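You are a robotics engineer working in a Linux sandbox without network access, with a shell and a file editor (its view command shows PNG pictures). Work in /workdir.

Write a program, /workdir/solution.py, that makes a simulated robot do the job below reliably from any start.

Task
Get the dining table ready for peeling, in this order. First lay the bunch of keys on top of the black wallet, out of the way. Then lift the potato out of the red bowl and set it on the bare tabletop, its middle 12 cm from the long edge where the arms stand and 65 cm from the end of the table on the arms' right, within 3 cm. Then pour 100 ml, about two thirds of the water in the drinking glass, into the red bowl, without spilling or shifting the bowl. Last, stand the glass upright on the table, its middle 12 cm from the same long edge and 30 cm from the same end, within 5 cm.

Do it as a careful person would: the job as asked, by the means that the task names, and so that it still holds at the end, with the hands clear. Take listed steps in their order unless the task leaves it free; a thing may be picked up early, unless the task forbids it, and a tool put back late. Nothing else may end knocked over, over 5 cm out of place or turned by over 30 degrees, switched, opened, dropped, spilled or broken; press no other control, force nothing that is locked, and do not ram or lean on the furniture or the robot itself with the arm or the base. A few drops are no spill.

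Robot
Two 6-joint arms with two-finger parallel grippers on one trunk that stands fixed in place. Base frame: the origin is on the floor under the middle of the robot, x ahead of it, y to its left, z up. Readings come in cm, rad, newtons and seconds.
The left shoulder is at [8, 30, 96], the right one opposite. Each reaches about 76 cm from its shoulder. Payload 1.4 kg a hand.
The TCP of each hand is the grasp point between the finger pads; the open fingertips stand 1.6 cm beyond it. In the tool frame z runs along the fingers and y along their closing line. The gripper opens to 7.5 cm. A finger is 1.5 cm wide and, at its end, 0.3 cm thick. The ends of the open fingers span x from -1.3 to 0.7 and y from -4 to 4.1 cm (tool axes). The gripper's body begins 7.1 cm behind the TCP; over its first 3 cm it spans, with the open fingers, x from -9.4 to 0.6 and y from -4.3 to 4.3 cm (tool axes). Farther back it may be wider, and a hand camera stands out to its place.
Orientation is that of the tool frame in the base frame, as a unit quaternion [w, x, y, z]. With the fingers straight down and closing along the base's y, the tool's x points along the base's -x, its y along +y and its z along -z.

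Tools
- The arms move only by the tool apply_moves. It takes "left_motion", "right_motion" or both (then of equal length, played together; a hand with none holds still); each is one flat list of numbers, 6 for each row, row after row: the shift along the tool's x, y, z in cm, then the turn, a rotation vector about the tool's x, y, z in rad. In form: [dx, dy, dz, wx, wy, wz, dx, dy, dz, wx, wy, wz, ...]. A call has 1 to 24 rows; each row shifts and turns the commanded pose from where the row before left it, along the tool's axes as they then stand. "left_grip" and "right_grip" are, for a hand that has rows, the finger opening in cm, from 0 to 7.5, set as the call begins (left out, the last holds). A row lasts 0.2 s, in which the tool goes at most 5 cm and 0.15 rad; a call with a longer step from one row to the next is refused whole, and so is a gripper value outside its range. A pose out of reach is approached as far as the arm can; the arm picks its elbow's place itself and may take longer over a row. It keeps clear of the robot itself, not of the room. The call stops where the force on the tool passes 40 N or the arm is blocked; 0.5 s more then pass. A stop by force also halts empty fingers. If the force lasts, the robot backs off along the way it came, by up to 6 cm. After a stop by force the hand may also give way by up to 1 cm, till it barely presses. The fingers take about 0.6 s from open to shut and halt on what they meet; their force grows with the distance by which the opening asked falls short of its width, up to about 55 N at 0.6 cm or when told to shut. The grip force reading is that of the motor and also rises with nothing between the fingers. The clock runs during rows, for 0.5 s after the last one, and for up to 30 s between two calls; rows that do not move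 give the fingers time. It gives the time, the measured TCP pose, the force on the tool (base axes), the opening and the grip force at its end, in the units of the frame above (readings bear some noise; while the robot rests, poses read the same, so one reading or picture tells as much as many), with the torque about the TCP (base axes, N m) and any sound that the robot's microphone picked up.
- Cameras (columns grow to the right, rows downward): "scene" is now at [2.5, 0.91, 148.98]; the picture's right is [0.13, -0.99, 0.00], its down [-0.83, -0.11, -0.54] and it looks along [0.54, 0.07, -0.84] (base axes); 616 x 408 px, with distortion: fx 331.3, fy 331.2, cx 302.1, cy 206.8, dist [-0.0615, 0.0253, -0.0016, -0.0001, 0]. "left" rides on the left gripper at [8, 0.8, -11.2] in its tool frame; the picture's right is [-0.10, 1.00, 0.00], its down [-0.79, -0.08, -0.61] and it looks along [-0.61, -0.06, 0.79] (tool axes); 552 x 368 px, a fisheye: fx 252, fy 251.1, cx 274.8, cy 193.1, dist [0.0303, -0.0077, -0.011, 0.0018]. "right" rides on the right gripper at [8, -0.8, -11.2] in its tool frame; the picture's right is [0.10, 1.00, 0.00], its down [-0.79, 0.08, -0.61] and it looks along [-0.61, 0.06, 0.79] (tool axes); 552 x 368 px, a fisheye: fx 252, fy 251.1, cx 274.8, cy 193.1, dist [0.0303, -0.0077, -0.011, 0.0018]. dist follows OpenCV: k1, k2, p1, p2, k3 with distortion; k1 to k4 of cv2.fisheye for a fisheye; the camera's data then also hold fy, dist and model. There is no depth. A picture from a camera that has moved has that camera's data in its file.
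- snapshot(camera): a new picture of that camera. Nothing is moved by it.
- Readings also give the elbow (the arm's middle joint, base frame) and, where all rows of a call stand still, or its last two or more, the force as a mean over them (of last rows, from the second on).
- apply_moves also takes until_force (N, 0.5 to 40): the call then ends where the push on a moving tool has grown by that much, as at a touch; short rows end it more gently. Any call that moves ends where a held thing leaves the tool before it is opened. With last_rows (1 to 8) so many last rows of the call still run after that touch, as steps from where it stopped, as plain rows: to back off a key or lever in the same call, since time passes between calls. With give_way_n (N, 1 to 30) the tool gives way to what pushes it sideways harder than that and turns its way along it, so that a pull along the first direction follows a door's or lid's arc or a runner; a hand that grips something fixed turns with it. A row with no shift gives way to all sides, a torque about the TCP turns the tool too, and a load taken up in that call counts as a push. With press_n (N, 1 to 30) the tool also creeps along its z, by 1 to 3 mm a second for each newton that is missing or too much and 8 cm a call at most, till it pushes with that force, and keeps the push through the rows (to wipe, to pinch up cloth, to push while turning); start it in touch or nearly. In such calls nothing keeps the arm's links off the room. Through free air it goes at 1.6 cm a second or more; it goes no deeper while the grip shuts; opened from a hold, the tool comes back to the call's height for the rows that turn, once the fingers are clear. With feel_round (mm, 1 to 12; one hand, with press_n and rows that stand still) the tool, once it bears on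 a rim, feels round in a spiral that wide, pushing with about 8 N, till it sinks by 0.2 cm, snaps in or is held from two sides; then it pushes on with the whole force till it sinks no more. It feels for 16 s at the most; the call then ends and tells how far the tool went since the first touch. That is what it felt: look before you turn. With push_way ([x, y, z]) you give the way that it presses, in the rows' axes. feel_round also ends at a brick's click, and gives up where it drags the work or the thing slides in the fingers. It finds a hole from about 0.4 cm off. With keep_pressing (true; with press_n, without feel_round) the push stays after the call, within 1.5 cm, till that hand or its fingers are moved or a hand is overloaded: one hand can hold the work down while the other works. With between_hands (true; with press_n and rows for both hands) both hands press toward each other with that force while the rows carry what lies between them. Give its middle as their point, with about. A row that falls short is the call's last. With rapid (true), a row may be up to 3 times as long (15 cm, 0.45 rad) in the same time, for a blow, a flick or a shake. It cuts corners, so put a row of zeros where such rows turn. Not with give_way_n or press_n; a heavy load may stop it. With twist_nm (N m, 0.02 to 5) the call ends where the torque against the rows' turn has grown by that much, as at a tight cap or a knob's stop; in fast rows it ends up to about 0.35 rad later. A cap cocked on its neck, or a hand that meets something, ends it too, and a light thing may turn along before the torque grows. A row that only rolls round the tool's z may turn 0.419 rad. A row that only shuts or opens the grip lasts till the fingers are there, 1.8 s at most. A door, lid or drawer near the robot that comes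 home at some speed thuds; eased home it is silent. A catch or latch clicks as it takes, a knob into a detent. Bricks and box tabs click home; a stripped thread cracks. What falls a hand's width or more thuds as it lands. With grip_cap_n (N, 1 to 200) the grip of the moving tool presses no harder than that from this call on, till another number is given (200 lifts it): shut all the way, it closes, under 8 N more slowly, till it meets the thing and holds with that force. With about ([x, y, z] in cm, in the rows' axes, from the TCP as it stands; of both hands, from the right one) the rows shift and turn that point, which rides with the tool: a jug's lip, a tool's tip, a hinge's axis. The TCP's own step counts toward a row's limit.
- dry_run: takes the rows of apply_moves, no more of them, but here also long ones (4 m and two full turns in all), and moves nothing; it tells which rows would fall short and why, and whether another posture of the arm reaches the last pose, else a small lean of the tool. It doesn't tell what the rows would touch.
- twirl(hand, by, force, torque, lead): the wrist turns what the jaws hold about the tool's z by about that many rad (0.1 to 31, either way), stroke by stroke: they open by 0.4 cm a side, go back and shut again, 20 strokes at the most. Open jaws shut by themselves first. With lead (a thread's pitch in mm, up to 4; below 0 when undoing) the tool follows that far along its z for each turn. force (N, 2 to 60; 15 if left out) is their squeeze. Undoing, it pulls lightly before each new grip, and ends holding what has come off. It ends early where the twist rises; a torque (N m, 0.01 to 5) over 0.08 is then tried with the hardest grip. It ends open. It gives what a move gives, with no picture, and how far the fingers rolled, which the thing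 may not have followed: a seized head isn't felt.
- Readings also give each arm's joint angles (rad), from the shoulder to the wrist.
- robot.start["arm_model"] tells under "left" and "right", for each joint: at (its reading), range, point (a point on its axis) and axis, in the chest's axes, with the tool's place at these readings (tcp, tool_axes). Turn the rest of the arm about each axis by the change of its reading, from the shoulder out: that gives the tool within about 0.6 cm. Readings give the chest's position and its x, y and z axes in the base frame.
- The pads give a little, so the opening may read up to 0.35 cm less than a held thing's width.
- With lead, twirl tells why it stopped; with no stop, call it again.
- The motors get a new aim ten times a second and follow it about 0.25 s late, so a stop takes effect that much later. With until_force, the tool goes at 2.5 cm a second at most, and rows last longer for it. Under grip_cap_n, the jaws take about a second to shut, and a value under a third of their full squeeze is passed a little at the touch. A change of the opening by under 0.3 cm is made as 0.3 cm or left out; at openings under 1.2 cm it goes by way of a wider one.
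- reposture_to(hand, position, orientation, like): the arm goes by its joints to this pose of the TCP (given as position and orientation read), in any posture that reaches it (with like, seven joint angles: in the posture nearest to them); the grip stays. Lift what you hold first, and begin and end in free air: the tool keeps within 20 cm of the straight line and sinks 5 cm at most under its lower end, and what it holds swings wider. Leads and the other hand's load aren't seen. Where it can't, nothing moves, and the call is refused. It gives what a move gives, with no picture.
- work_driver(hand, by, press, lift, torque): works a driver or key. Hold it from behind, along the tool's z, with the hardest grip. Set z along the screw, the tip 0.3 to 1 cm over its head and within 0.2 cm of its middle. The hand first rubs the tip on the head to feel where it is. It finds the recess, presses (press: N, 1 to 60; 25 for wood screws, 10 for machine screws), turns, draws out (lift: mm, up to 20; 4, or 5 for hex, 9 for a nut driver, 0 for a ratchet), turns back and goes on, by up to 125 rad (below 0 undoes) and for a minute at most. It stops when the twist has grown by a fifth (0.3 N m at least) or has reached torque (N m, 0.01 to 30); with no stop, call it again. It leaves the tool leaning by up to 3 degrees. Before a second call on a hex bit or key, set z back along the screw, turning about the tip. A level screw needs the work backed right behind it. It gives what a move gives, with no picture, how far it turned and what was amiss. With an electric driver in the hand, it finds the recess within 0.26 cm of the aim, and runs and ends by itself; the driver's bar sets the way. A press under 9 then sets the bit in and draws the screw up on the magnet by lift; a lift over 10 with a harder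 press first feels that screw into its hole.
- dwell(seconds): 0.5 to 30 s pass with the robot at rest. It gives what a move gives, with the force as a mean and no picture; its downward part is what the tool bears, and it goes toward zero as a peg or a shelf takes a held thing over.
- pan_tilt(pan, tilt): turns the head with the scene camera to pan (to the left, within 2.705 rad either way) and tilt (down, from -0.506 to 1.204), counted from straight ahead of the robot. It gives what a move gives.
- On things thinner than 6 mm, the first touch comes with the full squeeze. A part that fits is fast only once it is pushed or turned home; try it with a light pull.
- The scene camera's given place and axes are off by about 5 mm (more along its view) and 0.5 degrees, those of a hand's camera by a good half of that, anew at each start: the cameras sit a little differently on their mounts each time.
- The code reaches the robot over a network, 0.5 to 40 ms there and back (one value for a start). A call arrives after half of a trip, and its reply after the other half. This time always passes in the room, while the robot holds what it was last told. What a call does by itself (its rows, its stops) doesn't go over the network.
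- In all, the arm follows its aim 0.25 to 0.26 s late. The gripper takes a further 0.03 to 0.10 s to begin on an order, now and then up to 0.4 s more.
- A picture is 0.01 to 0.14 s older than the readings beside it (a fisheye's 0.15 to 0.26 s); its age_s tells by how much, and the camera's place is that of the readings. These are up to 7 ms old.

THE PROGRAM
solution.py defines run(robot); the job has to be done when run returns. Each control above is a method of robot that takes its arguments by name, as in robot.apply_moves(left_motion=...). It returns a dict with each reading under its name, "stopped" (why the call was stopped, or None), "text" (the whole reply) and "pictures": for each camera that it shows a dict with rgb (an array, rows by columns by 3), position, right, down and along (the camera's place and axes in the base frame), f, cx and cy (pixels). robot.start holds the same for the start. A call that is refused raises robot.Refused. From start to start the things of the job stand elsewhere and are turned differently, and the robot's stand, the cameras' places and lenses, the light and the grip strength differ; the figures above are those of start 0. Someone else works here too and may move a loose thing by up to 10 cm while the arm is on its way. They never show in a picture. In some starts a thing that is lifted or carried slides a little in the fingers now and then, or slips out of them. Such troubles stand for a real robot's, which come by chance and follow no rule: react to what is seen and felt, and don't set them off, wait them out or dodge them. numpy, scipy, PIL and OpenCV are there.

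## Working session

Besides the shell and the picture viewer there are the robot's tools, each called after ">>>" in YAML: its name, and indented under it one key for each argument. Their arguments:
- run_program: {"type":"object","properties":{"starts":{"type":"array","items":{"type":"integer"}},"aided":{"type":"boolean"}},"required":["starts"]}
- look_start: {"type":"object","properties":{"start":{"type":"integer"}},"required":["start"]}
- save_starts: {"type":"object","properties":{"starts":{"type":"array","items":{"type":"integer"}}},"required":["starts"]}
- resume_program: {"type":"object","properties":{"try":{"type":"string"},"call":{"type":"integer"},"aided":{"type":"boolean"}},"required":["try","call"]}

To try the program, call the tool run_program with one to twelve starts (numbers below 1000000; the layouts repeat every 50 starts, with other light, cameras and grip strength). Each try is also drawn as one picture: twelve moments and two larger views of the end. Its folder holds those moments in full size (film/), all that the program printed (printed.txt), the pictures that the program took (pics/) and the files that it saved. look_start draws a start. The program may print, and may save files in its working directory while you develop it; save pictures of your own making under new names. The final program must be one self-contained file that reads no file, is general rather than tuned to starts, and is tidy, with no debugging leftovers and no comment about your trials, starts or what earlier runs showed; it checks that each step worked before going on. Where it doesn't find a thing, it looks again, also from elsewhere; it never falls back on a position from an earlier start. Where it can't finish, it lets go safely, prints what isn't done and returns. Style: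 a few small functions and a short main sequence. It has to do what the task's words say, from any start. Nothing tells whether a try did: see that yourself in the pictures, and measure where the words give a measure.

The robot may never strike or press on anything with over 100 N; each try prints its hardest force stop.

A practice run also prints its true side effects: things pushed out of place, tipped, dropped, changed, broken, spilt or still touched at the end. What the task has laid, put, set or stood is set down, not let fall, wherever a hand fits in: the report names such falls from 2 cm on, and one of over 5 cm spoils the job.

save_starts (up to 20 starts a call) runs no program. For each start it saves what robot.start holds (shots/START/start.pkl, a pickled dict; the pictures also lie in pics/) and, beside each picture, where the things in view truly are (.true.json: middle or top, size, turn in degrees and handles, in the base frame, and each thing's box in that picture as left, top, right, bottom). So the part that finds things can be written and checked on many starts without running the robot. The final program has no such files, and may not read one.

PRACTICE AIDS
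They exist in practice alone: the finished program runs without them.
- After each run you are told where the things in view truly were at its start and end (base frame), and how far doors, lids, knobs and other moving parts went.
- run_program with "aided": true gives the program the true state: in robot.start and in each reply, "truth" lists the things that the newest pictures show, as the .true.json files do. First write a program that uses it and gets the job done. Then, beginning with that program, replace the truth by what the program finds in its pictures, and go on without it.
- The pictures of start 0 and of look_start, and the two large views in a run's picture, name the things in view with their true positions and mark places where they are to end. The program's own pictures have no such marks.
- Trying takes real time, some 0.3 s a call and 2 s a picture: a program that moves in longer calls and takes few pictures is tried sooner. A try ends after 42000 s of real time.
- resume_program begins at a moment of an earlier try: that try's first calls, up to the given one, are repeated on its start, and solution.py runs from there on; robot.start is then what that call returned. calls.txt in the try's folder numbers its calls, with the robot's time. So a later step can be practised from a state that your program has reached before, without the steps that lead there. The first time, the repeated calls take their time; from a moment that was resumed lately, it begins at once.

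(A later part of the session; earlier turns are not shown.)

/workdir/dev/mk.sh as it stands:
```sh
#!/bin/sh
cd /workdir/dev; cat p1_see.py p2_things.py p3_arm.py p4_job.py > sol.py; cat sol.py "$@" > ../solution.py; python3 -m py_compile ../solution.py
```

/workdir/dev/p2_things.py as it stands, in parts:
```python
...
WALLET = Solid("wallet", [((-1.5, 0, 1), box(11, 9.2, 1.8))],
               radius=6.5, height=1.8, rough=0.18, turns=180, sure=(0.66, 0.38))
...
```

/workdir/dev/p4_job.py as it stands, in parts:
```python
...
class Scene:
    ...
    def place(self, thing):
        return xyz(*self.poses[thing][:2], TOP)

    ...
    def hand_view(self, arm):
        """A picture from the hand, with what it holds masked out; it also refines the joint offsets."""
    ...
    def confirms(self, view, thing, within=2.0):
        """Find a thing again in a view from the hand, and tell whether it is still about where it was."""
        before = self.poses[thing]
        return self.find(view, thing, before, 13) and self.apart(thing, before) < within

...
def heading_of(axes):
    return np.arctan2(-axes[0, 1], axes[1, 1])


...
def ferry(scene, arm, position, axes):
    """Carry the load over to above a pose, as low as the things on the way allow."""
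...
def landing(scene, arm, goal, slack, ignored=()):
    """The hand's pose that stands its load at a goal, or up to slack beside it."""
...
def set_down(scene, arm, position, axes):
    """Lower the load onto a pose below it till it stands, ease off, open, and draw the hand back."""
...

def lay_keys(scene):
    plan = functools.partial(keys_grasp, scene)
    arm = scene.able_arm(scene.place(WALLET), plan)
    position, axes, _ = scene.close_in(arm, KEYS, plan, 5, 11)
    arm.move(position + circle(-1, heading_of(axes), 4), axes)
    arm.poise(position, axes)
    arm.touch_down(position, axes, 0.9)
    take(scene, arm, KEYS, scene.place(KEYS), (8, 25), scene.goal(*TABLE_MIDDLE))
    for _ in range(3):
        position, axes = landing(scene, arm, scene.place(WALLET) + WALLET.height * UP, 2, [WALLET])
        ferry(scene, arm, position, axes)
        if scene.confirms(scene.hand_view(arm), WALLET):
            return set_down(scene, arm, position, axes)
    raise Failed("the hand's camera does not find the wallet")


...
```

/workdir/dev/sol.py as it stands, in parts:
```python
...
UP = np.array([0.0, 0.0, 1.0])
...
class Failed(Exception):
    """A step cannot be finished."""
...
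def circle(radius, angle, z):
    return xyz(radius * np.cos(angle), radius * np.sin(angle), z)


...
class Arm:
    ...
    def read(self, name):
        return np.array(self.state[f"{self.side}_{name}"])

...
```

```bash
cd /workdir/dev; cat p1_see.py
```

```text
"""Keys onto the wallet, potato onto the table, 100 ml into the bowl, glass back down.

Lengths are in cm, in the base frame. The head camera finds the table and the things on it.
The room's straight lines in the hand cameras show how far each arm's joint readings are off,
and the hand cameras then guide the fingers over the last stretch.
"""
import collections
import contextlib
import copy
import functools

import cv2
import numpy as np
from scipy.ndimage import distance_transform_edt
from scipy.optimize import brentq, least_squares
from scipy.spatial.transform import Rotation

TOP = 79.0                                   # height of the tabletop
TABLE_DEPTH, TABLE_LENGTH, TABLE_THICK = 82.0, 140.0, 3.4
UP = np.array([0.0, 0.0, 1.0])
GREY = (1, 1, 1)                             # mixes of log red, green and blue


class Failed(Exception):
    """A step cannot be finished."""


# ---------------------------------------------------------------- geometry and search

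def turn(vector):
    return Rotation.from_rotvec(vector).as_matrix()


def turn_of(matrix):
    return Rotation.from_matrix(matrix).as_rotvec()


def norm(vector):
    return np.linalg.norm(vector, axis=-1)


def xyz(x, y, z):
    return np.stack(np.broadcast_arrays(x, y, z), -1).astype(float)


def circle(radius, angle, z):
    return xyz(radius * np.cos(angle), radius * np.sin(angle), z)


def grid(*axes):
    return np.stack(np.meshgrid(*axes, indexing="ij"), -1).reshape(-1, len(axes)).astype(float)


def best_of(score, candidates):
    """The candidate (a row) with the highest score."""
    parts = np.array_split(candidates, len(candidates) // 400 + 1)
    return candidates[np.concatenate([score(part) for part in parts]).argmax()]


def climb(score, guess, spread, rounds=20, count=200):
    """Maximise a vectorised score near a guess by the cross-entropy method."""
    random = np.random.default_rng(0)
    mean, cov = np.array(guess, float), np.diag(np.square(spread))
    for _ in range(rounds):
        tries = random.multivariate_normal(mean, cov, count)
        steps = tries[np.argsort(-score(tries))[:count // 8]] - mean
        mean, cov = mean + steps.mean(0), 0.3 * cov + 0.7 * steps.T @ steps / len(steps)
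    return mean, float(score(mean[None])[0])


# ---------------------------------------------------------------- pictures

def blur(image, sigma):
    return cv2.GaussianBlur(image, (0, 0), sigma)


def sample(image, pixels):
    """Bilinear look-up at any array of (column, row); zero outside the image."""
    flat = pixels.astype(np.float32).reshape(len(pixels), -1, 2)
    return cv2.remap(image, flat, None, cv2.INTER_LINEAR).reshape(pixels.shape[:-1] + image.shape[2:])


class View:
    """A picture, its camera, and a mask of the pixels that show the room."""

    def __init__(self, picture):
        self.rgb = picture["rgb"].astype(np.float32)
        self.place = np.array(picture["position"], float)
        self.axes = turn(turn_of(np.transpose([picture[k] for k in ("right", "down", "along")])))
        self.focal = np.float32([picture["f"], picture.get("fy", picture["f"])])
        self.centre = np.float32([picture["cx"], picture["cy"]])
        self.dist = np.float32(picture.get("dist", np.zeros(5)))
        self.fisheye = picture.get("model") == "fisheye"
        self.unmask()

    def unmask(self):
        self.clear = np.zeros(self.rgb.shape[:2], np.float32)
        self.clear[3:-3, 3:-3] = 1
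        if self.fisheye:
            rows, columns = np.indices(self.clear.shape)
            self.clear[np.hypot(columns - self.centre[0], rows - self.centre[1]) > 1.05 * self.focal[0]] = 0

    def project(self, points):
        x, y, z = np.moveaxis(np.float32(points - self.place) @ np.float32(self.axes), -1, 0)
        k = self.dist
        if self.fisheye:
            r = np.sqrt(x * x + y * y) + 1e-6
            angle = np.arctan2(r, z)
            a2 = np.minimum(angle * angle, 2)
            scale = angle * (1 + a2 * (k[0] + a2 * (k[1] + a2 * (k[2] + a2 * k[3])))) / r
            u, v = x * scale, y * scale
        else:
            x, y = x / np.maximum(z, 1), y / np.maximum(z, 1)
            r2 = np.minimum(x * x + y * y, 3)
            scale = 1 + r2 * (k[0] + r2 * (k[1] + r2 * k[4]))
            u = x * scale + 2 * k[2] * x * y + k[3] * (r2 + 2 * x * x)
            v = y * scale + 2 * k[3] * x * y + k[2] * (r2 + 2 * y * y)
        return np.stack([u * self.focal[0] + self.centre[0], v * self.focal[1] + self.centre[1]], -1)

    def rays(self, pixels):
        lens = np.array([[self.focal[0], 0, self.centre[0]], [0, self.focal[1], self.centre[1]], [0, 0, 1]], float)
        undistort = cv2.fisheye.undistortPoints if self.fisheye else cv2.undistortPoints
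        rays = xyz(*undistort(pixels[:, None].astype(float), lens, self.dist.astype(float))[:, 0].T, 1)
        return rays / norm(rays)[:, None] @ self.axes.T

    def hide(self, points, margin=0):
        """Mask out a convex body."""
        ahead = points[(points - self.place) @ self.axes[:, 2] > 0.5]
        if len(ahead) > 2:
            hull = cv2.convexHull(np.int32(self.project(ahead)))
            cv2.fillConvexPoly(self.clear, hull, 0)
            cv2.polylines(self.clear, [hull], True, 0, 2 * margin + 1)

    def slopes(self, mix, sigma):
        """Gradient of a mix of the log colours, squashed so that faint and strong edges count alike."""
        slope = np.dstack(np.gradient(blur(np.log(self.rgb + 15) @ np.float32(mix), sigma))[::-1])
        size = norm(slope)
        return slope * (self.clear / (size + 3 * np.median(size[self.clear > 0]) + 1e-4))[..., None]

    def edge(self, slopes, line):
        """Gradient across (toward the left as one goes) and along each piece of a line in space."""
        pixels = self.project(line)
        way = np.diff(pixels, axis=-2)
        dx, dy = np.moveaxis(way, -1, 0) / (np.sqrt(way[..., 0] ** 2 + way[..., 1] ** 2) + 1e-6)
        gx, gy = np.moveaxis(sample(slopes, pixels[..., 1:, :] - way / 2), -1, 0)
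        return gx * dy - gy * dx, gx * dx + gy * dy


def edge_points(view):
    """For each edge pixel its ray, the normal of the plane through it and the camera, and a weight."""
    slope = np.dstack(np.gradient(blur(np.sqrt(view.rgb.mean(2) + 20), 1.1))[::-1])
    size = norm(slope) + 1e-6
    way, pixels = slope / size[..., None], np.dstack(np.indices(size.shape)[::-1])
    before, after = sample(size, pixels - way), sample(size, pixels + way)
    faint = np.percentile(size[view.clear > 0], 40)
    crest = (view.clear > 0) & (size > faint) & (size > before) & (size > after)
    way, before, after, size = way[crest], before[crest], after[crest], size[crest]
    pixels = pixels[crest] + way * ((before - after) / (before + after - 2 * size) / 2)[:, None]
    rays = view.rays(pixels)
    normals = np.cross(rays, view.rays(pixels + way[:, ::-1] * [1, -1]))
    return rays, normals / norm(normals)[:, None], np.minimum(size / faint / 5, 1)


def line_sharpness(rays, normals, weights, axis, angles, width):
    """How well the edges gather into lines along one axis, for small turns about the other two."""
    b, c = (axis + 1) % 3, (axis + 2) % 3
    off_axis = 1 - rays[:, axis] ** 2
    use = (abs(normals[:, axis]) < 0.27 * np.sqrt(off_axis)) & (off_axis > 0.1)
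    rays, normals, weights, off_axis = rays[use], normals[use], weights[use], off_axis[use]
    rising = normals[:, c] * rays[:, b] > normals[:, b] * rays[:, c]
    drift = grid(angles, angles) @ (rays[:, [b, c]].T * rays[:, axis] / off_axis)
    count = int(16 / width)
    spot = (np.arctan2(rays[:, c], rays[:, b]) - drift + 4 + 8 * rising) / width
    low = spot.astype(int) + count * np.arange(len(spot))[:, None]
    votes = sum(np.bincount((low + k).ravel(), (weights * share).ravel(), count * len(spot))
                for k, share in ((0, 1 - spot % 1), (1, spot % 1)))
    votes = np.float32(votes).reshape(len(spot), count)
    peaks = np.maximum(cv2.GaussianBlur(votes, (7, 1), 1) - cv2.blur(votes, (15, 1)), 0)
    return np.moveaxis(np.square(peaks).sum(1).reshape(1, len(angles), -1), [0, 1, 2], [axis, b, c])


def true_axes(view, reach):
    """The camera's axes, turned by up to about reach degrees till the room's lines run true."""
    rays, normals, weights = edge_points(view)
    into_room = np.eye(3)
    for step, count in ((1.25, reach // 1.25), (0.4, 4), (0.1, 4)):
        angles, width = np.radians(step * np.arange(-count, count + 1)), np.radians(max(0.14, step / 4))
        total = sum(line_sharpness(rays @ into_room.T, normals @ into_room.T, weights, axis, angles, width)
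                    for axis in range(3))
        into_room = turn(angles[list(np.unravel_index(total.argmax(), total.shape))]) @ into_room
    return into_room @ view.axes


def find_table(views):
    """The near right corner of the tabletop, by its outline and the joint across its middle, and the fit."""
    deep, long = TABLE_DEPTH, TABLE_LENGTH
    ends = [((0, 8, z), (0, long - 8, z)) for z in (0, -TABLE_THICK)] + [((deep, 2, 0), (deep, long - 2, 0))]
    ends += [((8, y, 0), (deep, y, 0)) for y in (0, long / 2 - 0.4, long / 2 + 0.4, long)]
    lines = np.array([np.linspace(a, b, 50) for a, b in ends])

    def score(corners, slopes):
        edges = [view.edge(slope, lines + corners[:, None, None]) for view, slope in zip(views, slopes)]
        fit = np.mean([(abs(across) - abs(along)).mean((1, 2)) for across, along in edges], 0)
        return fit - 0.015 * (corners[:, 2] - TOP) ** 2

    coarse, fine = [[view.slopes(GREY, sigma) for view in views] for sigma in (2.0, 1.0)]
    corner = best_of(lambda c: score(c, coarse), grid(np.arange(30, 75), np.arange(-100, -40), [TOP]))
    near = grid(np.arange(-3, 3.1, 0.3), np.arange(-1.5, 1.6, 0.3), np.arange(-2, 2.1, 0.4))
    return climb(lambda c: score(c, fine), best_of(lambda c: score(c, fine), corner + near), [0.2] * 3, 10)
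```

```bash
cd /workdir/dev; cat p2_things.py; cat p3_arm.py
```

```text
# ---------------------------------------------------------------- the things

WOOD, STEEL, BLACK, RED = (140, 100, 78), (130, 128, 124), (42, 42, 42), (140, 30, 28)
BLUE, BRASS, PEEL = (65, 85, 150), (145, 115, 50), (150, 115, 62)


def tints(rgb):
    """Brightness, red over green and green over blue, all as logarithms."""
    return np.log(np.float32(rgb) + 15) @ np.float32([[0.075, 1, 0], [0.075, -1, 1], [0.075, 0, -1]])


class Sketch:
    """A low thing, found by its colours as seen from above. A pose is (x, y, z, yaw)."""

    def __init__(self, name, paint, ground, level, radius, height, sure, step=0.4):
        self.name, self.level, self.radius, self.height = name, TOP + level, radius, height
        self.step, self.yaws, self.sure = step, np.radians(np.arange(0, 360, 22.5)), sure
        x, y = np.mgrid[-9:9:0.05, -9:9:0.05]
        image, z = np.full(x.shape + (3,), ground, np.float32), np.zeros(x.shape)
        for inside, colour, raised in paint(x, y):
            image[inside], z[inside] = colour, raised
        away, nearest = distance_transform_edt((image == ground).all(2), 0.05, return_indices=True)
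        every = (slice(None, None, round(step / 0.05)),) * 2
        self.points = xyz(x, y, z[tuple(nearest)])[every][away[every] < 3 * step]
        self.tints = tints(blur(image, 0.5 * step / 0.05))[every][away[every] < 3 * step]

    def likeness(self, view, image, poses):
        """Correlation with the picture for each pose."""
        points = poses[:, None, :3] + self.points @ turn(-poses[:, 3:] * UP)
        seen = sample(image, view.project(points))
        weight, seen = seen[..., 3:], seen[..., :3]
        total = weight.sum(1, keepdims=True) + 1e-6
        a, b = [t - (t * weight).sum(1, keepdims=True) / total for t in (seen, self.tints[None])]
        ab, aa, bb = [((t * weight).sum(1, keepdims=True) / total).sum((1, 2)) for t in (a * b, a * a, b * b)]
        return ab / np.sqrt((aa + 0.002) * (bb + 0.002)) * np.minimum(1, 1.3 * weight.mean((1, 2)))

    def find(self, view, low, high):
        """The best pose between two corners (x, y), and its likeness."""
        per_cm = view.focal[0] / norm(xyz(*(low + high) / 2, TOP) - view.place)
        coarse, fine = [np.dstack([tints(blur(view.rgb, max(0.5, k * self.step * per_cm))), view.clear])
                        for k in (0.6, 0.3)]
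        xs, ys = [np.arange(a, b, 2 * self.step) for a, b in zip(low, high)]
        pose = best_of(lambda p: self.likeness(view, coarse, p), grid(xs, ys, [self.level], self.yaws))
        return climb(lambda p: self.likeness(view, fine, p) - 0.3 * (p[:, 2] - self.level) ** 2,
                     pose, [self.step, self.step, 0.3, 0.15])


def paint_keys(x, y):
    """Three keys fanned out from a ring, one over the other; the middle one points along x."""
    ring = np.hypot(x + 2.3, y)
    layers = [(abs(ring - 1.15) < 0.12, STEEL, 0)]
    for angle, raised, head, blade in ((-0.56, -0.22, BLUE, STEEL), (0, 0, STEEL, BRASS), (0.56, 0.3, BLACK, STEEL)):
        along = (x + 2.3) * np.cos(angle) + y * np.sin(angle)
        aside = y * np.cos(angle) - (x + 2.3) * np.sin(angle)
        layers += [((abs(along - 4.2) < 1.45) & (abs(aside) < 0.42), blade, raised),
                   ((along - 1.85) ** 4 + aside ** 4 < 1.15 ** 4, head, raised)]
    return layers


class Solid:
    """A thing found by its cues: lines inside which a mix of the log colours is higher. A pose is (x, y, z, yaw)."""

    def __init__(self, name, cues, radius, height, rough, turns, sure):
        self.name, self.cues, self.radius, self.height = name, cues, radius, height
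        self.rough, self.yaws, self.sure = rough, np.radians(np.arange(0, turns, 22.5)), sure

    def matcher(self, view, sigma):
        """A function that scores feet and axes of the thing against a view, blurred by so many pixels."""
        slopes = [view.slopes(mix, sigma) for mix, _ in self.cues]

        def match(feet, axes):
            eye = np.einsum("nji,nj->ni", axes, view.place - feet)
            lines = {line: feet[:, None] + line(eye) @ axes.transpose(0, 2, 1) for _, line in self.cues}
            return np.mean([view.edge(slope, lines[line])[0].mean(1)
                            for slope, (_, line) in zip(slopes, self.cues)], 0)
        return match

    def standing(self, view, sigma):
        """A function that scores poses on the table."""
        match = self.matcher(view, sigma)
        return lambda poses: match(poses[:, :3], turn(poses[:, 3:4] * UP)) - 0.1 * (poses[:, 2] - TOP) ** 2

    def find(self, view, low, high):
        """The best pose (of the foot's middle) between two corners (x, y), and its score."""
        per_cm = view.focal[0] / norm(xyz(*(low + high) / 2, TOP) - view.place)
        step = 0.4 if len(self.yaws) == 1 and view.fisheye else 0.8
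        xs, ys = [np.arange(a, b, step) for a, b in zip(low, high)]
        coarse = self.standing(view, max(1.5, 0.45 * step * per_cm))
        pose = climb(coarse, best_of(coarse, grid(xs, ys, [TOP], self.yaws)), [0.4, 0.4, 0.3, 0.15], 10)[0]
        return climb(self.standing(view, max(1.0, self.rough * per_cm)), pose, [0.15, 0.15, 0.15, 0.05], 12)


def vessel(heights, radii):
    """The outline of a round vessel. Outlines run anticlockwise, for eyes given in the thing's own frame."""
    z = np.linspace(heights[0], heights[-1], 16)
    r = np.interp(z, heights, radii)

    def outline(eye):
        away, bearing = np.hypot(eye[:, :1], eye[:, 1:2]), np.arctan2(eye[:, 1:2], eye[:, :1])
        side = np.arccos(np.clip((r + np.gradient(r, z) * (eye[:, 2:] - z)) / away, -1, 1))
        sweep = np.linspace(0, 1, 16)[1:-1]
        rim = side[:, -1:] + sweep * (2 * np.pi * (eye[:, 2:] > z[-1]) - 2 * side[:, -1:])
        return np.concatenate([circle(r, bearing + side, z), circle(r[-1], bearing + rim, z[-1]),
                               circle(r, bearing - side, z)[:, ::-1]], 1)
    return outline


def box(length, width, height):
    corners = xyz([1, -1, -1, 1], [1, 1, -1, -1], 0) * [length / 2, width / 2, 0]
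    sides = np.linspace(corners, np.roll(corners, -1, 0), 12, axis=1)[:, 1:-1]
    middles = sides.mean(1)

    def outline(eye):
        far = eye @ middles.T < np.square(middles).sum(1)
        return (sides + far[..., None, None] * height * UP).reshape(len(eye), -1, 3)
    return outline


def egg(length, width, height):
    half, angles = np.array([length, width, height]) / 2, np.linspace(0, 2 * np.pi, 33)[:, None]

    def outline(eye):
        eye = (eye / half - UP)[:, None]
        away, aside = norm(eye)[..., None], np.cross(UP, eye)
        aside /= norm(aside)[..., None]
        ring = np.cos(angles) * aside + np.sin(angles) * np.cross(eye / away, aside)
        return (eye / away ** 2 + np.sqrt(np.maximum(1 - away ** -2, 0)) * ring + UP) * half
    return outline


def bore(height):
    """The glass's inner radius."""
    return 2.51 + 0.0514 * height


def water_floor(eye):
    """The near edge of the water's underside."""
    return circle(bore(GLASS_FLOOR), np.arctan2(eye[:, 1:2], eye[:, :1]) + np.linspace(-1.2, 1.2, 16), GLASS_FLOOR)


GLASS_FLOOR, GLASS_WALL = 0.85, vessel((0.3, 11), (2.82, 3.37))
WATER = (-1, 0.5, 0.5)                       # the colour mix that water raises

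KEYS = Sketch("keys", paint_keys, WOOD, level=0.52, radius=3.7, height=0.7, sure=(0.62, 0.45))
KEYS_ON_WALLET = Sketch("keys", paint_keys, BLACK, level=2.3, radius=3.7, height=0.7, sure=(0.38, 0.42))
WALLET = Solid("wallet", [((-1.5, 0, 1), box(11, 9.2, 1.8))],
               radius=6.5, height=1.8, rough=0.18, turns=180, sure=(0.66, 0.38))
POTATO = Solid("potato", [((-0.2, 1.4, -1), egg(8.2, 5.5, 4.4))],
               radius=4.2, height=4.4, rough=0.15, turns=180, sure=(0.55, 0.5))
BOWL = Solid("bowl", [((1, -0.6, -0.4), vessel((1.5, 3, 4.5, 5.9), (5.5, 6.35, 7.05, 7.48)))],
             radius=7.5, height=5.9, rough=0.07, turns=1, sure=(0.65, 0.68))
GLASS = Solid("glass", [((-1, 0, 0), GLASS_WALL), ((-1.3, 2, -1), GLASS_WALL), ((-1.3, 0.5, 0.5), water_floor)],
              radius=3.4, height=11, rough=0.08, turns=1, sure=(0.5, 0.42))


# ---------------------------------------------------------------- the water

def water_level(view, pose):
    """The height of the water's surface over the standing glass's foot, and how clearly it shows."""
    glass, slopes = GLASS.standing(view, 1.0), view.slopes(WATER, 1.0)

    def surface(fits):
        ring = circle(bore(fits[:, 4:]), np.linspace(0, 2 * np.pi, 40), fits[:, 4:])
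        return view.edge(slopes, fits[:, None, :3] + ring)[0].mean(1)

    fit = best_of(surface, grid(*pose[:, None], np.arange(1.8, 10, 0.05)))
    fit = climb(lambda fits: 3 * glass(fits) + surface(fits), fit, [0.2, 0.2, 0.2, 0.01, 0.15])[0]
    return fit[4], surface(fit[None])[0]


def held_glass(view, foot, axes):
    """How far the glass has slid in the fingers from a pose, along its own axes, and how well that fits."""
    def scorer(sigma):
        match = GLASS.matcher(view, sigma)
        return lambda slides: (match(foot + slides @ axes.T, np.tile(axes, (len(slides), 1, 1)))
                               - np.square(slides / [6, 2, 30]).sum(1))

    slide = best_of(scorer(3.5), grid(np.arange(-2, 2.1, 0.5), [0], np.arange(-5, 2, 0.25)))
    return climb(scorer(1.8), slide, [0.4, 0.15, 0.25])


def water_held(level, tilt=0.0):
    """The ml in the glass under a surface that meets its low side at that level."""
    edges = np.linspace(GLASS_FLOOR, level, 201)
    heights = (edges[1:] + edges[:-1]) / 2
    dry = np.clip((bore(level) - (level - heights) / np.tan(tilt + 1e-6)) / bore(heights), -1, 1)
    return np.diff(edges) @ (bore(heights) ** 2 * (np.arccos(dry) - dry * np.sqrt(1 - dry * dry)))


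def tilt_to_keep(water):
    """The tilt at which so many ml stay in the glass."""
    return brentq(lambda tilt: water_held(GLASS.height, tilt) - max(water, 1), 0, np.pi / 2)


# ---------------------------------------------------------------- the arms

JOINTS = [0, 1, 3, 4, 5, 6]                  # the third reading is no joint
LOOSE = [0, 4, 5, 6]                         # joints whose readings are off, and by about how much
LOOSE_BY = np.radians([0.4, 4, 1.5, 4])
STICKING = np.radians([0.2, 0.6, 0, 0.35, 0.35, 0.25, 0.25])    # how far each joint trails its aim
PARKED = np.array([-1.2, 0.1, 0, 1.5, 0.9, 1.57, 0])
ELBOW, BENT = 3, 1.0                         # with less bend than this in its elbow the arm swings easily
OPEN = 7.5
CLEAR = 18.0                                 # at this height over the table the hand clears everything
FINGER_TIP = np.array([0.7, 0, 1.6])         # the corner that touches first, in tool axes
FINGER_EDGES = np.array([np.linspace(a, b, 16) for a, b in (
    ((-4.22, 3.75, -4), (-1.58, 3.75, 0.3)), ((0.7, 4.02, 1.5), (0.7, 4.36, -0.8)), ((0.7, 4.36, -0.8), (0.7, 5.7, -4.2)))])
FINGER_BODY = np.array([(0.9, 0, 1.9), (-1.6, 0, 1.9), (0.9, 0.6, 1.9), (0.9, 2.6, -4.5), (0.9, 2.8, -6.5), (-5.5, 0, -6.5)])


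def hand_axes(heading, pitch):
    """Tool axes with the fingers along a heading, pitched down, and closing level."""
    return Rotation.from_euler("ZY", [heading, np.pi / 2 + pitch]).as_matrix()


def eased(count):
    share = np.linspace(0, 1, count + 1)
    return share * share * (3 - 2 * share)


class Arm:
    """One arm. All poses are true ones: the joint offsets found so far are taken into account."""

    def __init__(self, robot, side):
        self.robot, self.side, self.state = robot, side, robot.start
        model, chest = robot.start["arm_model"][side], np.array(robot.start["chest position"])
        self.home, self.limits = np.array(model["at"]), np.array(model["range"])
        self.hinges, self.pivots = np.array(model["axis"]), model["point"] + chest
        self.home_tool = model["tcp"] + chest, turn(turn_of(np.transpose(model["tool_axes"])))
        self.offsets, self.lead, self.sightings = np.zeros(7), np.zeros(7), []
        self.mount = self.eye = self.load = None

    def read(self, name):
        return np.array(self.state[f"{self.side}_{name}"])

    def chain(self, joints):
        """Tool position and axes, and each joint's pivot and hinge, by the arm's model."""
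        spin, shift, pivots, hinges = np.eye(3), np.zeros(3), [], []
        for step, pivot, hinge in zip(turn(self.hinges * (joints - self.home)[:, None]), self.pivots, self.hinges):
            pivots.append(spin @ pivot + shift)
            hinges.append(spin @ hinge)
            spin, shift = spin @ step, shift + spin @ (pivot - step @ pivot)
        return spin @ self.home_tool[0] + shift, spin @ self.home_tool[1], np.array(pivots), np.array(hinges)

    def drift(self):
        """The offsets turn the hand everywhere, but leave its position right in the home posture."""
        return self.chain(self.home + self.offsets)[0] - self.home_tool[0]

    def pose(self):
        position, axes = self.chain(self.read("joint angles") + self.offsets)[:2]
        return position - self.drift(), axes

    def joints_for(self, position, axes, joints=None):
        """The joint readings at a pose, or None where it is out of reach."""
        joints, goal = np.array(self.home if joints is None else joints), position + self.drift()
        for _ in range(40):
            at, now, pivots, hinges = self.chain(joints + self.offsets)
            miss = np.r_[goal - at, 20 * turn_of(axes @ now.T)]
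            if norm(miss) < 0.005:
                return joints
            rates = np.c_[np.cross(hinges, at - pivots), 20 * hinges][JOINTS]
            step = np.linalg.solve(rates @ rates.T + 0.3 * np.eye(6), rates @ miss)
            joints[JOINTS] = np.clip(joints[JOINTS] + step * min(1, 0.4 / norm(step)),
                                     *(self.limits[JOINTS] + [0.04, -0.04]).T)
        return None

    def bend(self, position, axes):
        """The elbow's angle at a pose; zero where it is out of reach."""
        joints = self.joints_for(position, axes)
        return 0 if joints is None else joints[ELBOW]

    def bearing(self, point):
        return np.arctan2(point[1] - self.pivots[0, 1], point[0] - self.pivots[0, 0])

    def play(self, postures, grip=None, **options):
        """Go through a list of joint postures, one row each, aiming ahead by the joints' friction."""
        poses = []
        for joints, step in zip(postures, np.diff(postures, axis=0, prepend=postures[:1])):
            self.lead = np.clip(self.lead + 3 * step, -STICKING, STICKING)
            poses.append(self.chain(joints + self.lead)[:2])
        rows = [np.r_[a.T @ (q - p), turn_of(a.T @ b)] for (p, a), (q, b) in zip(poses, poses[1:])]
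        if grip is not None:
            options[f"{self.side}_grip"] = float(grip)
        self.state = self.robot.apply_moves(**{f"{self.side}_motion": np.ravel(rows).tolist()}, **options)
        if self.state["stopped"]:
            self.lead = np.zeros(7)
        return self.state["stopped"]

    def travel(self, posture_at, speed=12, spin=0.35, **options):
        """Follow a path of postures (a function of 0..1) at a mean speed in cm/s and rad/s, in gentle calls."""
        postures = np.array([posture_at(share) for share in np.linspace(0, 1, 9)])
        poses, bends = [self.chain(joints)[:2] for joints in postures], postures[:, ELBOW]
        rows = 40 * max(*(max(norm(q - p) / speed, norm(turn_of(b @ a.T)) / spin)
                          for (p, a), (q, b) in zip(poses, poses[1:])),
                        *abs(np.diff(bends)) / (0.3 * np.minimum(bends[1:], bends[:-1]) ** 2 + 0.05))
        calls = int(rows // 24) + 1
        for call in range(calls):
            shares = (call + eased(max(2, int(np.ceil(rows / calls))))) / calls
            stopped = self.play([posture_at(share) for share in shares], **options)
            if stopped:
                return stopped
        return None

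    def swing(self, joints):
        start = self.read("joint angles")
        return self.travel(lambda share: start + share * (joints - start))

    def postures(self, pose_at):
        """The path of postures that merges from where the hand is into a path of poses (both functions of 0..1)."""
        start = self.read("joint angles")

        def on_path(share):
            joints = self.joints_for(*pose_at(share), start)
            if joints is None:
                raise Failed(f"the {self.side} arm does not reach far enough")
            return joints

        joining = self.joints_for(*pose_at(0), start)
        off = 0 if joining is None else start - joining
        return lambda share: on_path(share) + (1 - share) * off if share else start

    def move(self, position, axes=None, **options):
        here, now = self.pose()
        twist = np.zeros(3) if axes is None else turn_of(axes @ now.T)
        path = self.postures(lambda share: (here + share * (position - here), turn(share * twist) @ now))
        return self.travel(path, **options)

    def settle(self, position, axes, within=0.25, **options):
        """Move, and make up for what the soft joints fall short."""
        for _ in range(5):
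            stopped = self.move(position, axes, **options)
            here, now = self.pose()
            if stopped or max(norm(here - position), 12 * norm(turn_of(axes @ now.T))) < within:
                break
        return stopped

    def within_reach(self, position, axes):
        """The position, drawn in toward the shoulder till the elbow is well bent."""
        for back in circle(np.arange(0, 15, 0.5), self.bearing(position), 0):
            if self.bend(position - back, axes) > BENT:
                return position - back
        raise Failed(f"the {self.side} arm does not reach far enough")

    def rise(self, height, **options):
        """Go up to a height over the table, if the hand is lower."""
        here, axes = self.pose()
        if here[2] < TOP + height - 1:
            return self.move(self.within_reach(xyz(*here[:2], TOP + height), axes), **options)

    def fly(self, position, axes):
        """Go to a pose; if it is not near, by way of a height that clears all the things."""
        if norm((position - self.pose()[0])[:2]) > 4:
            self.rise(CLEAR)
            self.swing(self.joints_for(self.within_reach(xyz(*position[:2], max(position[2], TOP + CLEAR)), axes), axes))
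        if self.move(self.within_reach(position, axes), axes):
            raise Failed(f"the {self.side} arm is blocked")

    def park(self):
        if norm(self.read("joint angles") - PARKED) > 0.2:
            self.rise(CLEAR)
            self.swing(PARKED)

    def poise(self, position, axes):
        self.settle(position + 2.2 * UP, axes, within=0.4, speed=5)

    def touch_down(self, position, axes, below, firm=0.45):
        """From just above, go down till the hand trails its aim by firm cm. Returns how much more it trails."""
        trail = 0
        for height in (1, -below, -below - 0.7, -below - 1.4):
            if self.move(position + height * UP, axes, speed=3):
                return 0
            trail = max(0, trail) + self.pose()[0][2] - position[2] - height
            if trail > firm + 0.45 * (height > 0):
                break
        return max(0, trail - firm)

    def rest(self, seconds):
        self.state = self.robot.dwell(seconds=seconds)

    def grip(self, width, rows=5, **options):
        self.play([self.read("joint angles")] * (rows + 1), width, **options)
        return float(self.read("width"))

    def look(self):
        """A picture from the hand's camera, with the gripper masked out."""
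        self.rest(0.5)
        view = View(self.robot.snapshot(camera=self.side)["pictures"][self.side])
        position, axes = self.chain(self.read("joint angles"))[:2]
        view.place, view.axes = axes.T @ (view.place - position), axes.T @ view.axes
        if self.mount is None:
            self.mount = mount_shift(view)
        view.place += self.mount
        for side in (1, -1):
            view.hide((FINGER_BODY + [0, self.read("width") / 2 - 0.15, 0]) * [1, side, 1], 3)
        view.hide(grid([1.0, -9.4], [-6.3, -3, 0, 3, 6.3], [-5.4, -8, -11]), 3)
        self.eye = view.place, view.axes
        return self.placed(view)

    def placed(self, view):
        position, axes = self.pose()
        view.place, view.axes = position + axes @ self.eye[0], axes @ self.eye[1]
        return view

    def calibrate(self, view):
        """Refit the joint offsets, with the orientation that the room's lines give in one more view."""
        axes = true_axes(view, 4 if len(self.sightings) > 1 else 13) @ self.eye[1].T
        self.sightings.append((self.read("joint angles"), axes))

        def misses(loose):
            self.offsets[LOOSE] = loose
            off = [turn_of(self.chain(joints + self.offsets)[1] @ seen.T) for joints, seen in self.sightings]
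            return np.r_[np.ravel(off) / np.radians(0.3), 0.5 * loose / LOOSE_BY]

        self.offsets[LOOSE] = least_squares(misses, self.offsets[LOOSE], loss="soft_l1", x_scale=0.01).x
        return self.placed(view)


def mount_shift(view):
    """How far a hand camera sits off its given place, by the open fingers' outline (view in tool axes)."""
    edges, shift = np.concatenate([FINGER_EDGES, FINGER_EDGES * [1, -1, 1]]), np.zeros(3)
    for sigma, spread in ((2.5, 0.25), (1.0, 0.1)):
        slopes = view.slopes(GREY, sigma)
        shift = climb(lambda s: abs(view.edge(slopes, edges - s[:, None, None])[0]).mean((1, 2))
                      - 0.1 * np.square(s).sum(1), shift, [spread] * 3, 12)[0]
    return shift
```

```bash
cd /workdir/dev; python - <<'E'
s=open('p4_job.py').read()
old=s[s.index("    for _ in range(3):\n        position, axes = landing(scene, arm, scene.place(WALLET)"):s.index("    raise Failed(\"the hand's camera does not find the wallet\")")]
new='''    for back in (4, 4, 8):
        position, axes = keys_landing(scene, arm)
        ferry(scene, arm, position - circle(back, heading_of(axes), 0), axes)
        if scene.confirms(scene.hand_view(arm), WALLET):
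            return set_down(scene, arm, *keys_landing(scene, arm))
'''
s=s.replace(old,new)
s=s.replace('''def lay_keys(scene):''','''def keys_landing(scene, arm):
    return landing(scene, arm, scene.place(WALLET) + WALLET.height * UP, 2, [WALLET])


def lay_keys(scene):''')
open('p4_job.py','w').write(s)
E
cat dbg.py; cat mk.sh; cat lg.py; cat pv.py; ./mk.sh dbg.py
```

```text
import pickle,time as _t
np.set_printoptions(precision=2,suppress=True,linewidth=170)
NAMES={'keys':'bunch of keys'}
class Rec:
    def __init__(s,robot):
        s.r=robot; s.log=[('start',{},robot.start)]; s.start=robot.start; s.Refused=robot.Refused; s.truth={}; s.note(robot.start); s.views=[]
    def note(s,o): s.truth.update({t['name']:t for t in o.get('truth') or []})
    def __getattr__(s,n):
        def f(**k):
            o=getattr(s.r,n)(**k); s.log.append((n,k,o)); s.note(o)
            if o.get('stopped'): print('   [call',len(s.log)-1,'stopped:',o['stopped'],']')
            if 'sound' in o.get('text','').lower(): print('   [call',len(s.log)-1,[l for l in o['text'].split('\n') if 'sound' in l.lower()],']')
            return o
        return f
    def save(s): pickle.dump(s.log,open('log.pkl','wb')); pickle.dump(s.views,open('views.pkl','wb'))
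REC=[None]
def N(): return len(REC[0].log)-1
def show(a,tag=''):
    p,R=a.pose(); print(N(),tag,a.side,'t',a.state['time'],'at',p,'ypr',Rotation.from_matrix(R@hand_axes(0,0).T).as_euler('ZYX',degrees=True),'w',a.read('width'),a.read('gripper_force'))
def keep(view,tag):
    d=dict(view.__dict__); d['rgb']=np.uint8(d['rgb']); d['clear']=np.uint8(d['clear']); REC[0].views.append((N(),tag,d,dict(REC[0].truth)))
def _wrapfind(cls):
    f=cls.find
    def g(s,view,lo,hi):
        p,q=f(s,view,lo,hi); t=REC[0].truth.get(NAMES.get(s.name,s.name))
        e=np.r_[p[:2]-t['centre'][:2],p[2]-79,(np.degrees(p[3])-t['yaw']+90)%180-90] if t else p
        if view.fisheye or q<s.sure[0]+.1 and s is not KEYS_ON_WALLET or (t and q>s.sure[0] and norm(e[:2])>1.2): print(N(),'  hand' if view.fisheye else '  head',s.name,'q %.2f'%q,e,'at',p[:2])
        if view.fisheye or s is BOWL: keep(view,s.name)
        return p,q
    cls.find=g
_wrapfind(Sketch); _wrapfind(Solid)
def _trace(name,after):
    f=globals()[name]
    def g(*a,**k):
        o=f(*a,**k); after(o,*a); return o
    globals()[name]=g
_trace('water_level',lambda o,*a:print(N(),'  level %.2f q %.2f ml %.1f'%(*o,water_held(o[0]))))
_trace('find_table',lambda o,*a:print(N(),'table',o[0]-(np.array(REC[0].truth['dining table']['top'])-[41,70,0] if REC[0].truth else 0),'%.2f'%o[1]))
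_trace('set_down',lambda o,sc,arm,*a:print(N(),'set down at',a[0]))
_hv=Scene.hand_view
def hv(s,arm):
    v=_hv(s,arm)
    if arm.load and arm.load.thing is GLASS: keep(v,'held'); REC[0].views[-1][2].update(hand=arm.pose(),load=(arm.load.foot,arm.load.axes))
    return v
Scene.hand_view=hv
def _hg(o,view,foot,axes):
    t=REC[0].truth.get('glass'); print(N(),'  held slide',o[0],'q %.2f'%o[1],'tilt %.1f'%np.degrees(np.arccos(axes[2,2])),*([t['tilt'],'err',foot+axes@(o[0]+5.5*UP)-t['centre']] if t else []))
_trace('held_glass',_hg)
_trace('pouring_path',lambda o,sc,arm:print(N(),'path',np.round(o.args[2:],2),'elbow %.2f'%arm.bend(*o(1.4)),'foot',arm.load.foot))
_take=take
def take(scene,arm,thing,foot,*a):
    t=REC[0].truth.get(NAMES.get(thing.name,thing.name)); p,A=arm.pose()
    try: _take(scene,arm,thing,foot,*a)
    finally: print(N(),'took',thing.name,arm.side,'tcp-truth',p-t['centre'] if t else p,'then',arm.pose()[0]-p,'w',arm.read('width'),'pitch %.0f'%np.degrees(-np.arcsin(A[2,2])),*(['delta %.0f'%((t['yaw']-np.degrees(heading_of(A)))%360)] if t else []))
_run=run
def run(robot):
    robot=REC[0]=Rec(robot); t=_t.process_time()
    try: _run(robot)
    finally: robot.save(); print('calls',N(),'cpu %.0f'%(_t.process_time()-t))
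#!/bin/sh
cd /workdir/dev; cat p1_see.py p2_things.py p3_arm.py p4_job.py > sol.py; cat sol.py "$@" > ../solution.py; python3 -m py_compile ../solution.py
from ld import *
run,side,a,b=sys.argv[1],sys.argv[2],int(sys.argv[3]),int(sys.argv[4])
log=pickle.load(open(f'/workdir/runs/{run}/log.pkl','rb'))
for i,(n,k,o) in list(enumerate(log))[a:b]:
    T=[ (t['name'],t['centre'],t['yaw'],t['tilt']) for t in o.get('truth') or [] if len(sys.argv)>5 and sys.argv[5] in t['name']]
    if side+'_position' in o: print(i,n,len(k.get(side+'_motion',[]))//6,{x:y for x,y in k.items() if 'motion' not in x},'t',o['time'],o[side+'_position'],'F',o[side+'_contact_force'],'w',o[side+'_width'],o[side+'_gripper_force'],o['stopped'] or '',*T)
    else: print(i,n,k,*T)
from vw import *
import glob
ims=[];lab=[]
for a in sys.argv[1:]:
  for d in sorted(glob.glob(f'/workdir/runs/{a}*')):
    run=d.split('/')[-1]; V=getviews(run)
    G=[(n,v) for n,tag,v,T in V if tag=='glass' and v.fisheye]
    if G:
        n,v=G[-1]; ims.append(cv2.resize(pic(v,False)[170:368,40:400],None,fx=1.5,fy=1.5,interpolation=cv2.INTER_CUBIC)); lab.append(f'{run} {n}')
montage(ims,'/tmp/m.png',3,1.0,lab)
```

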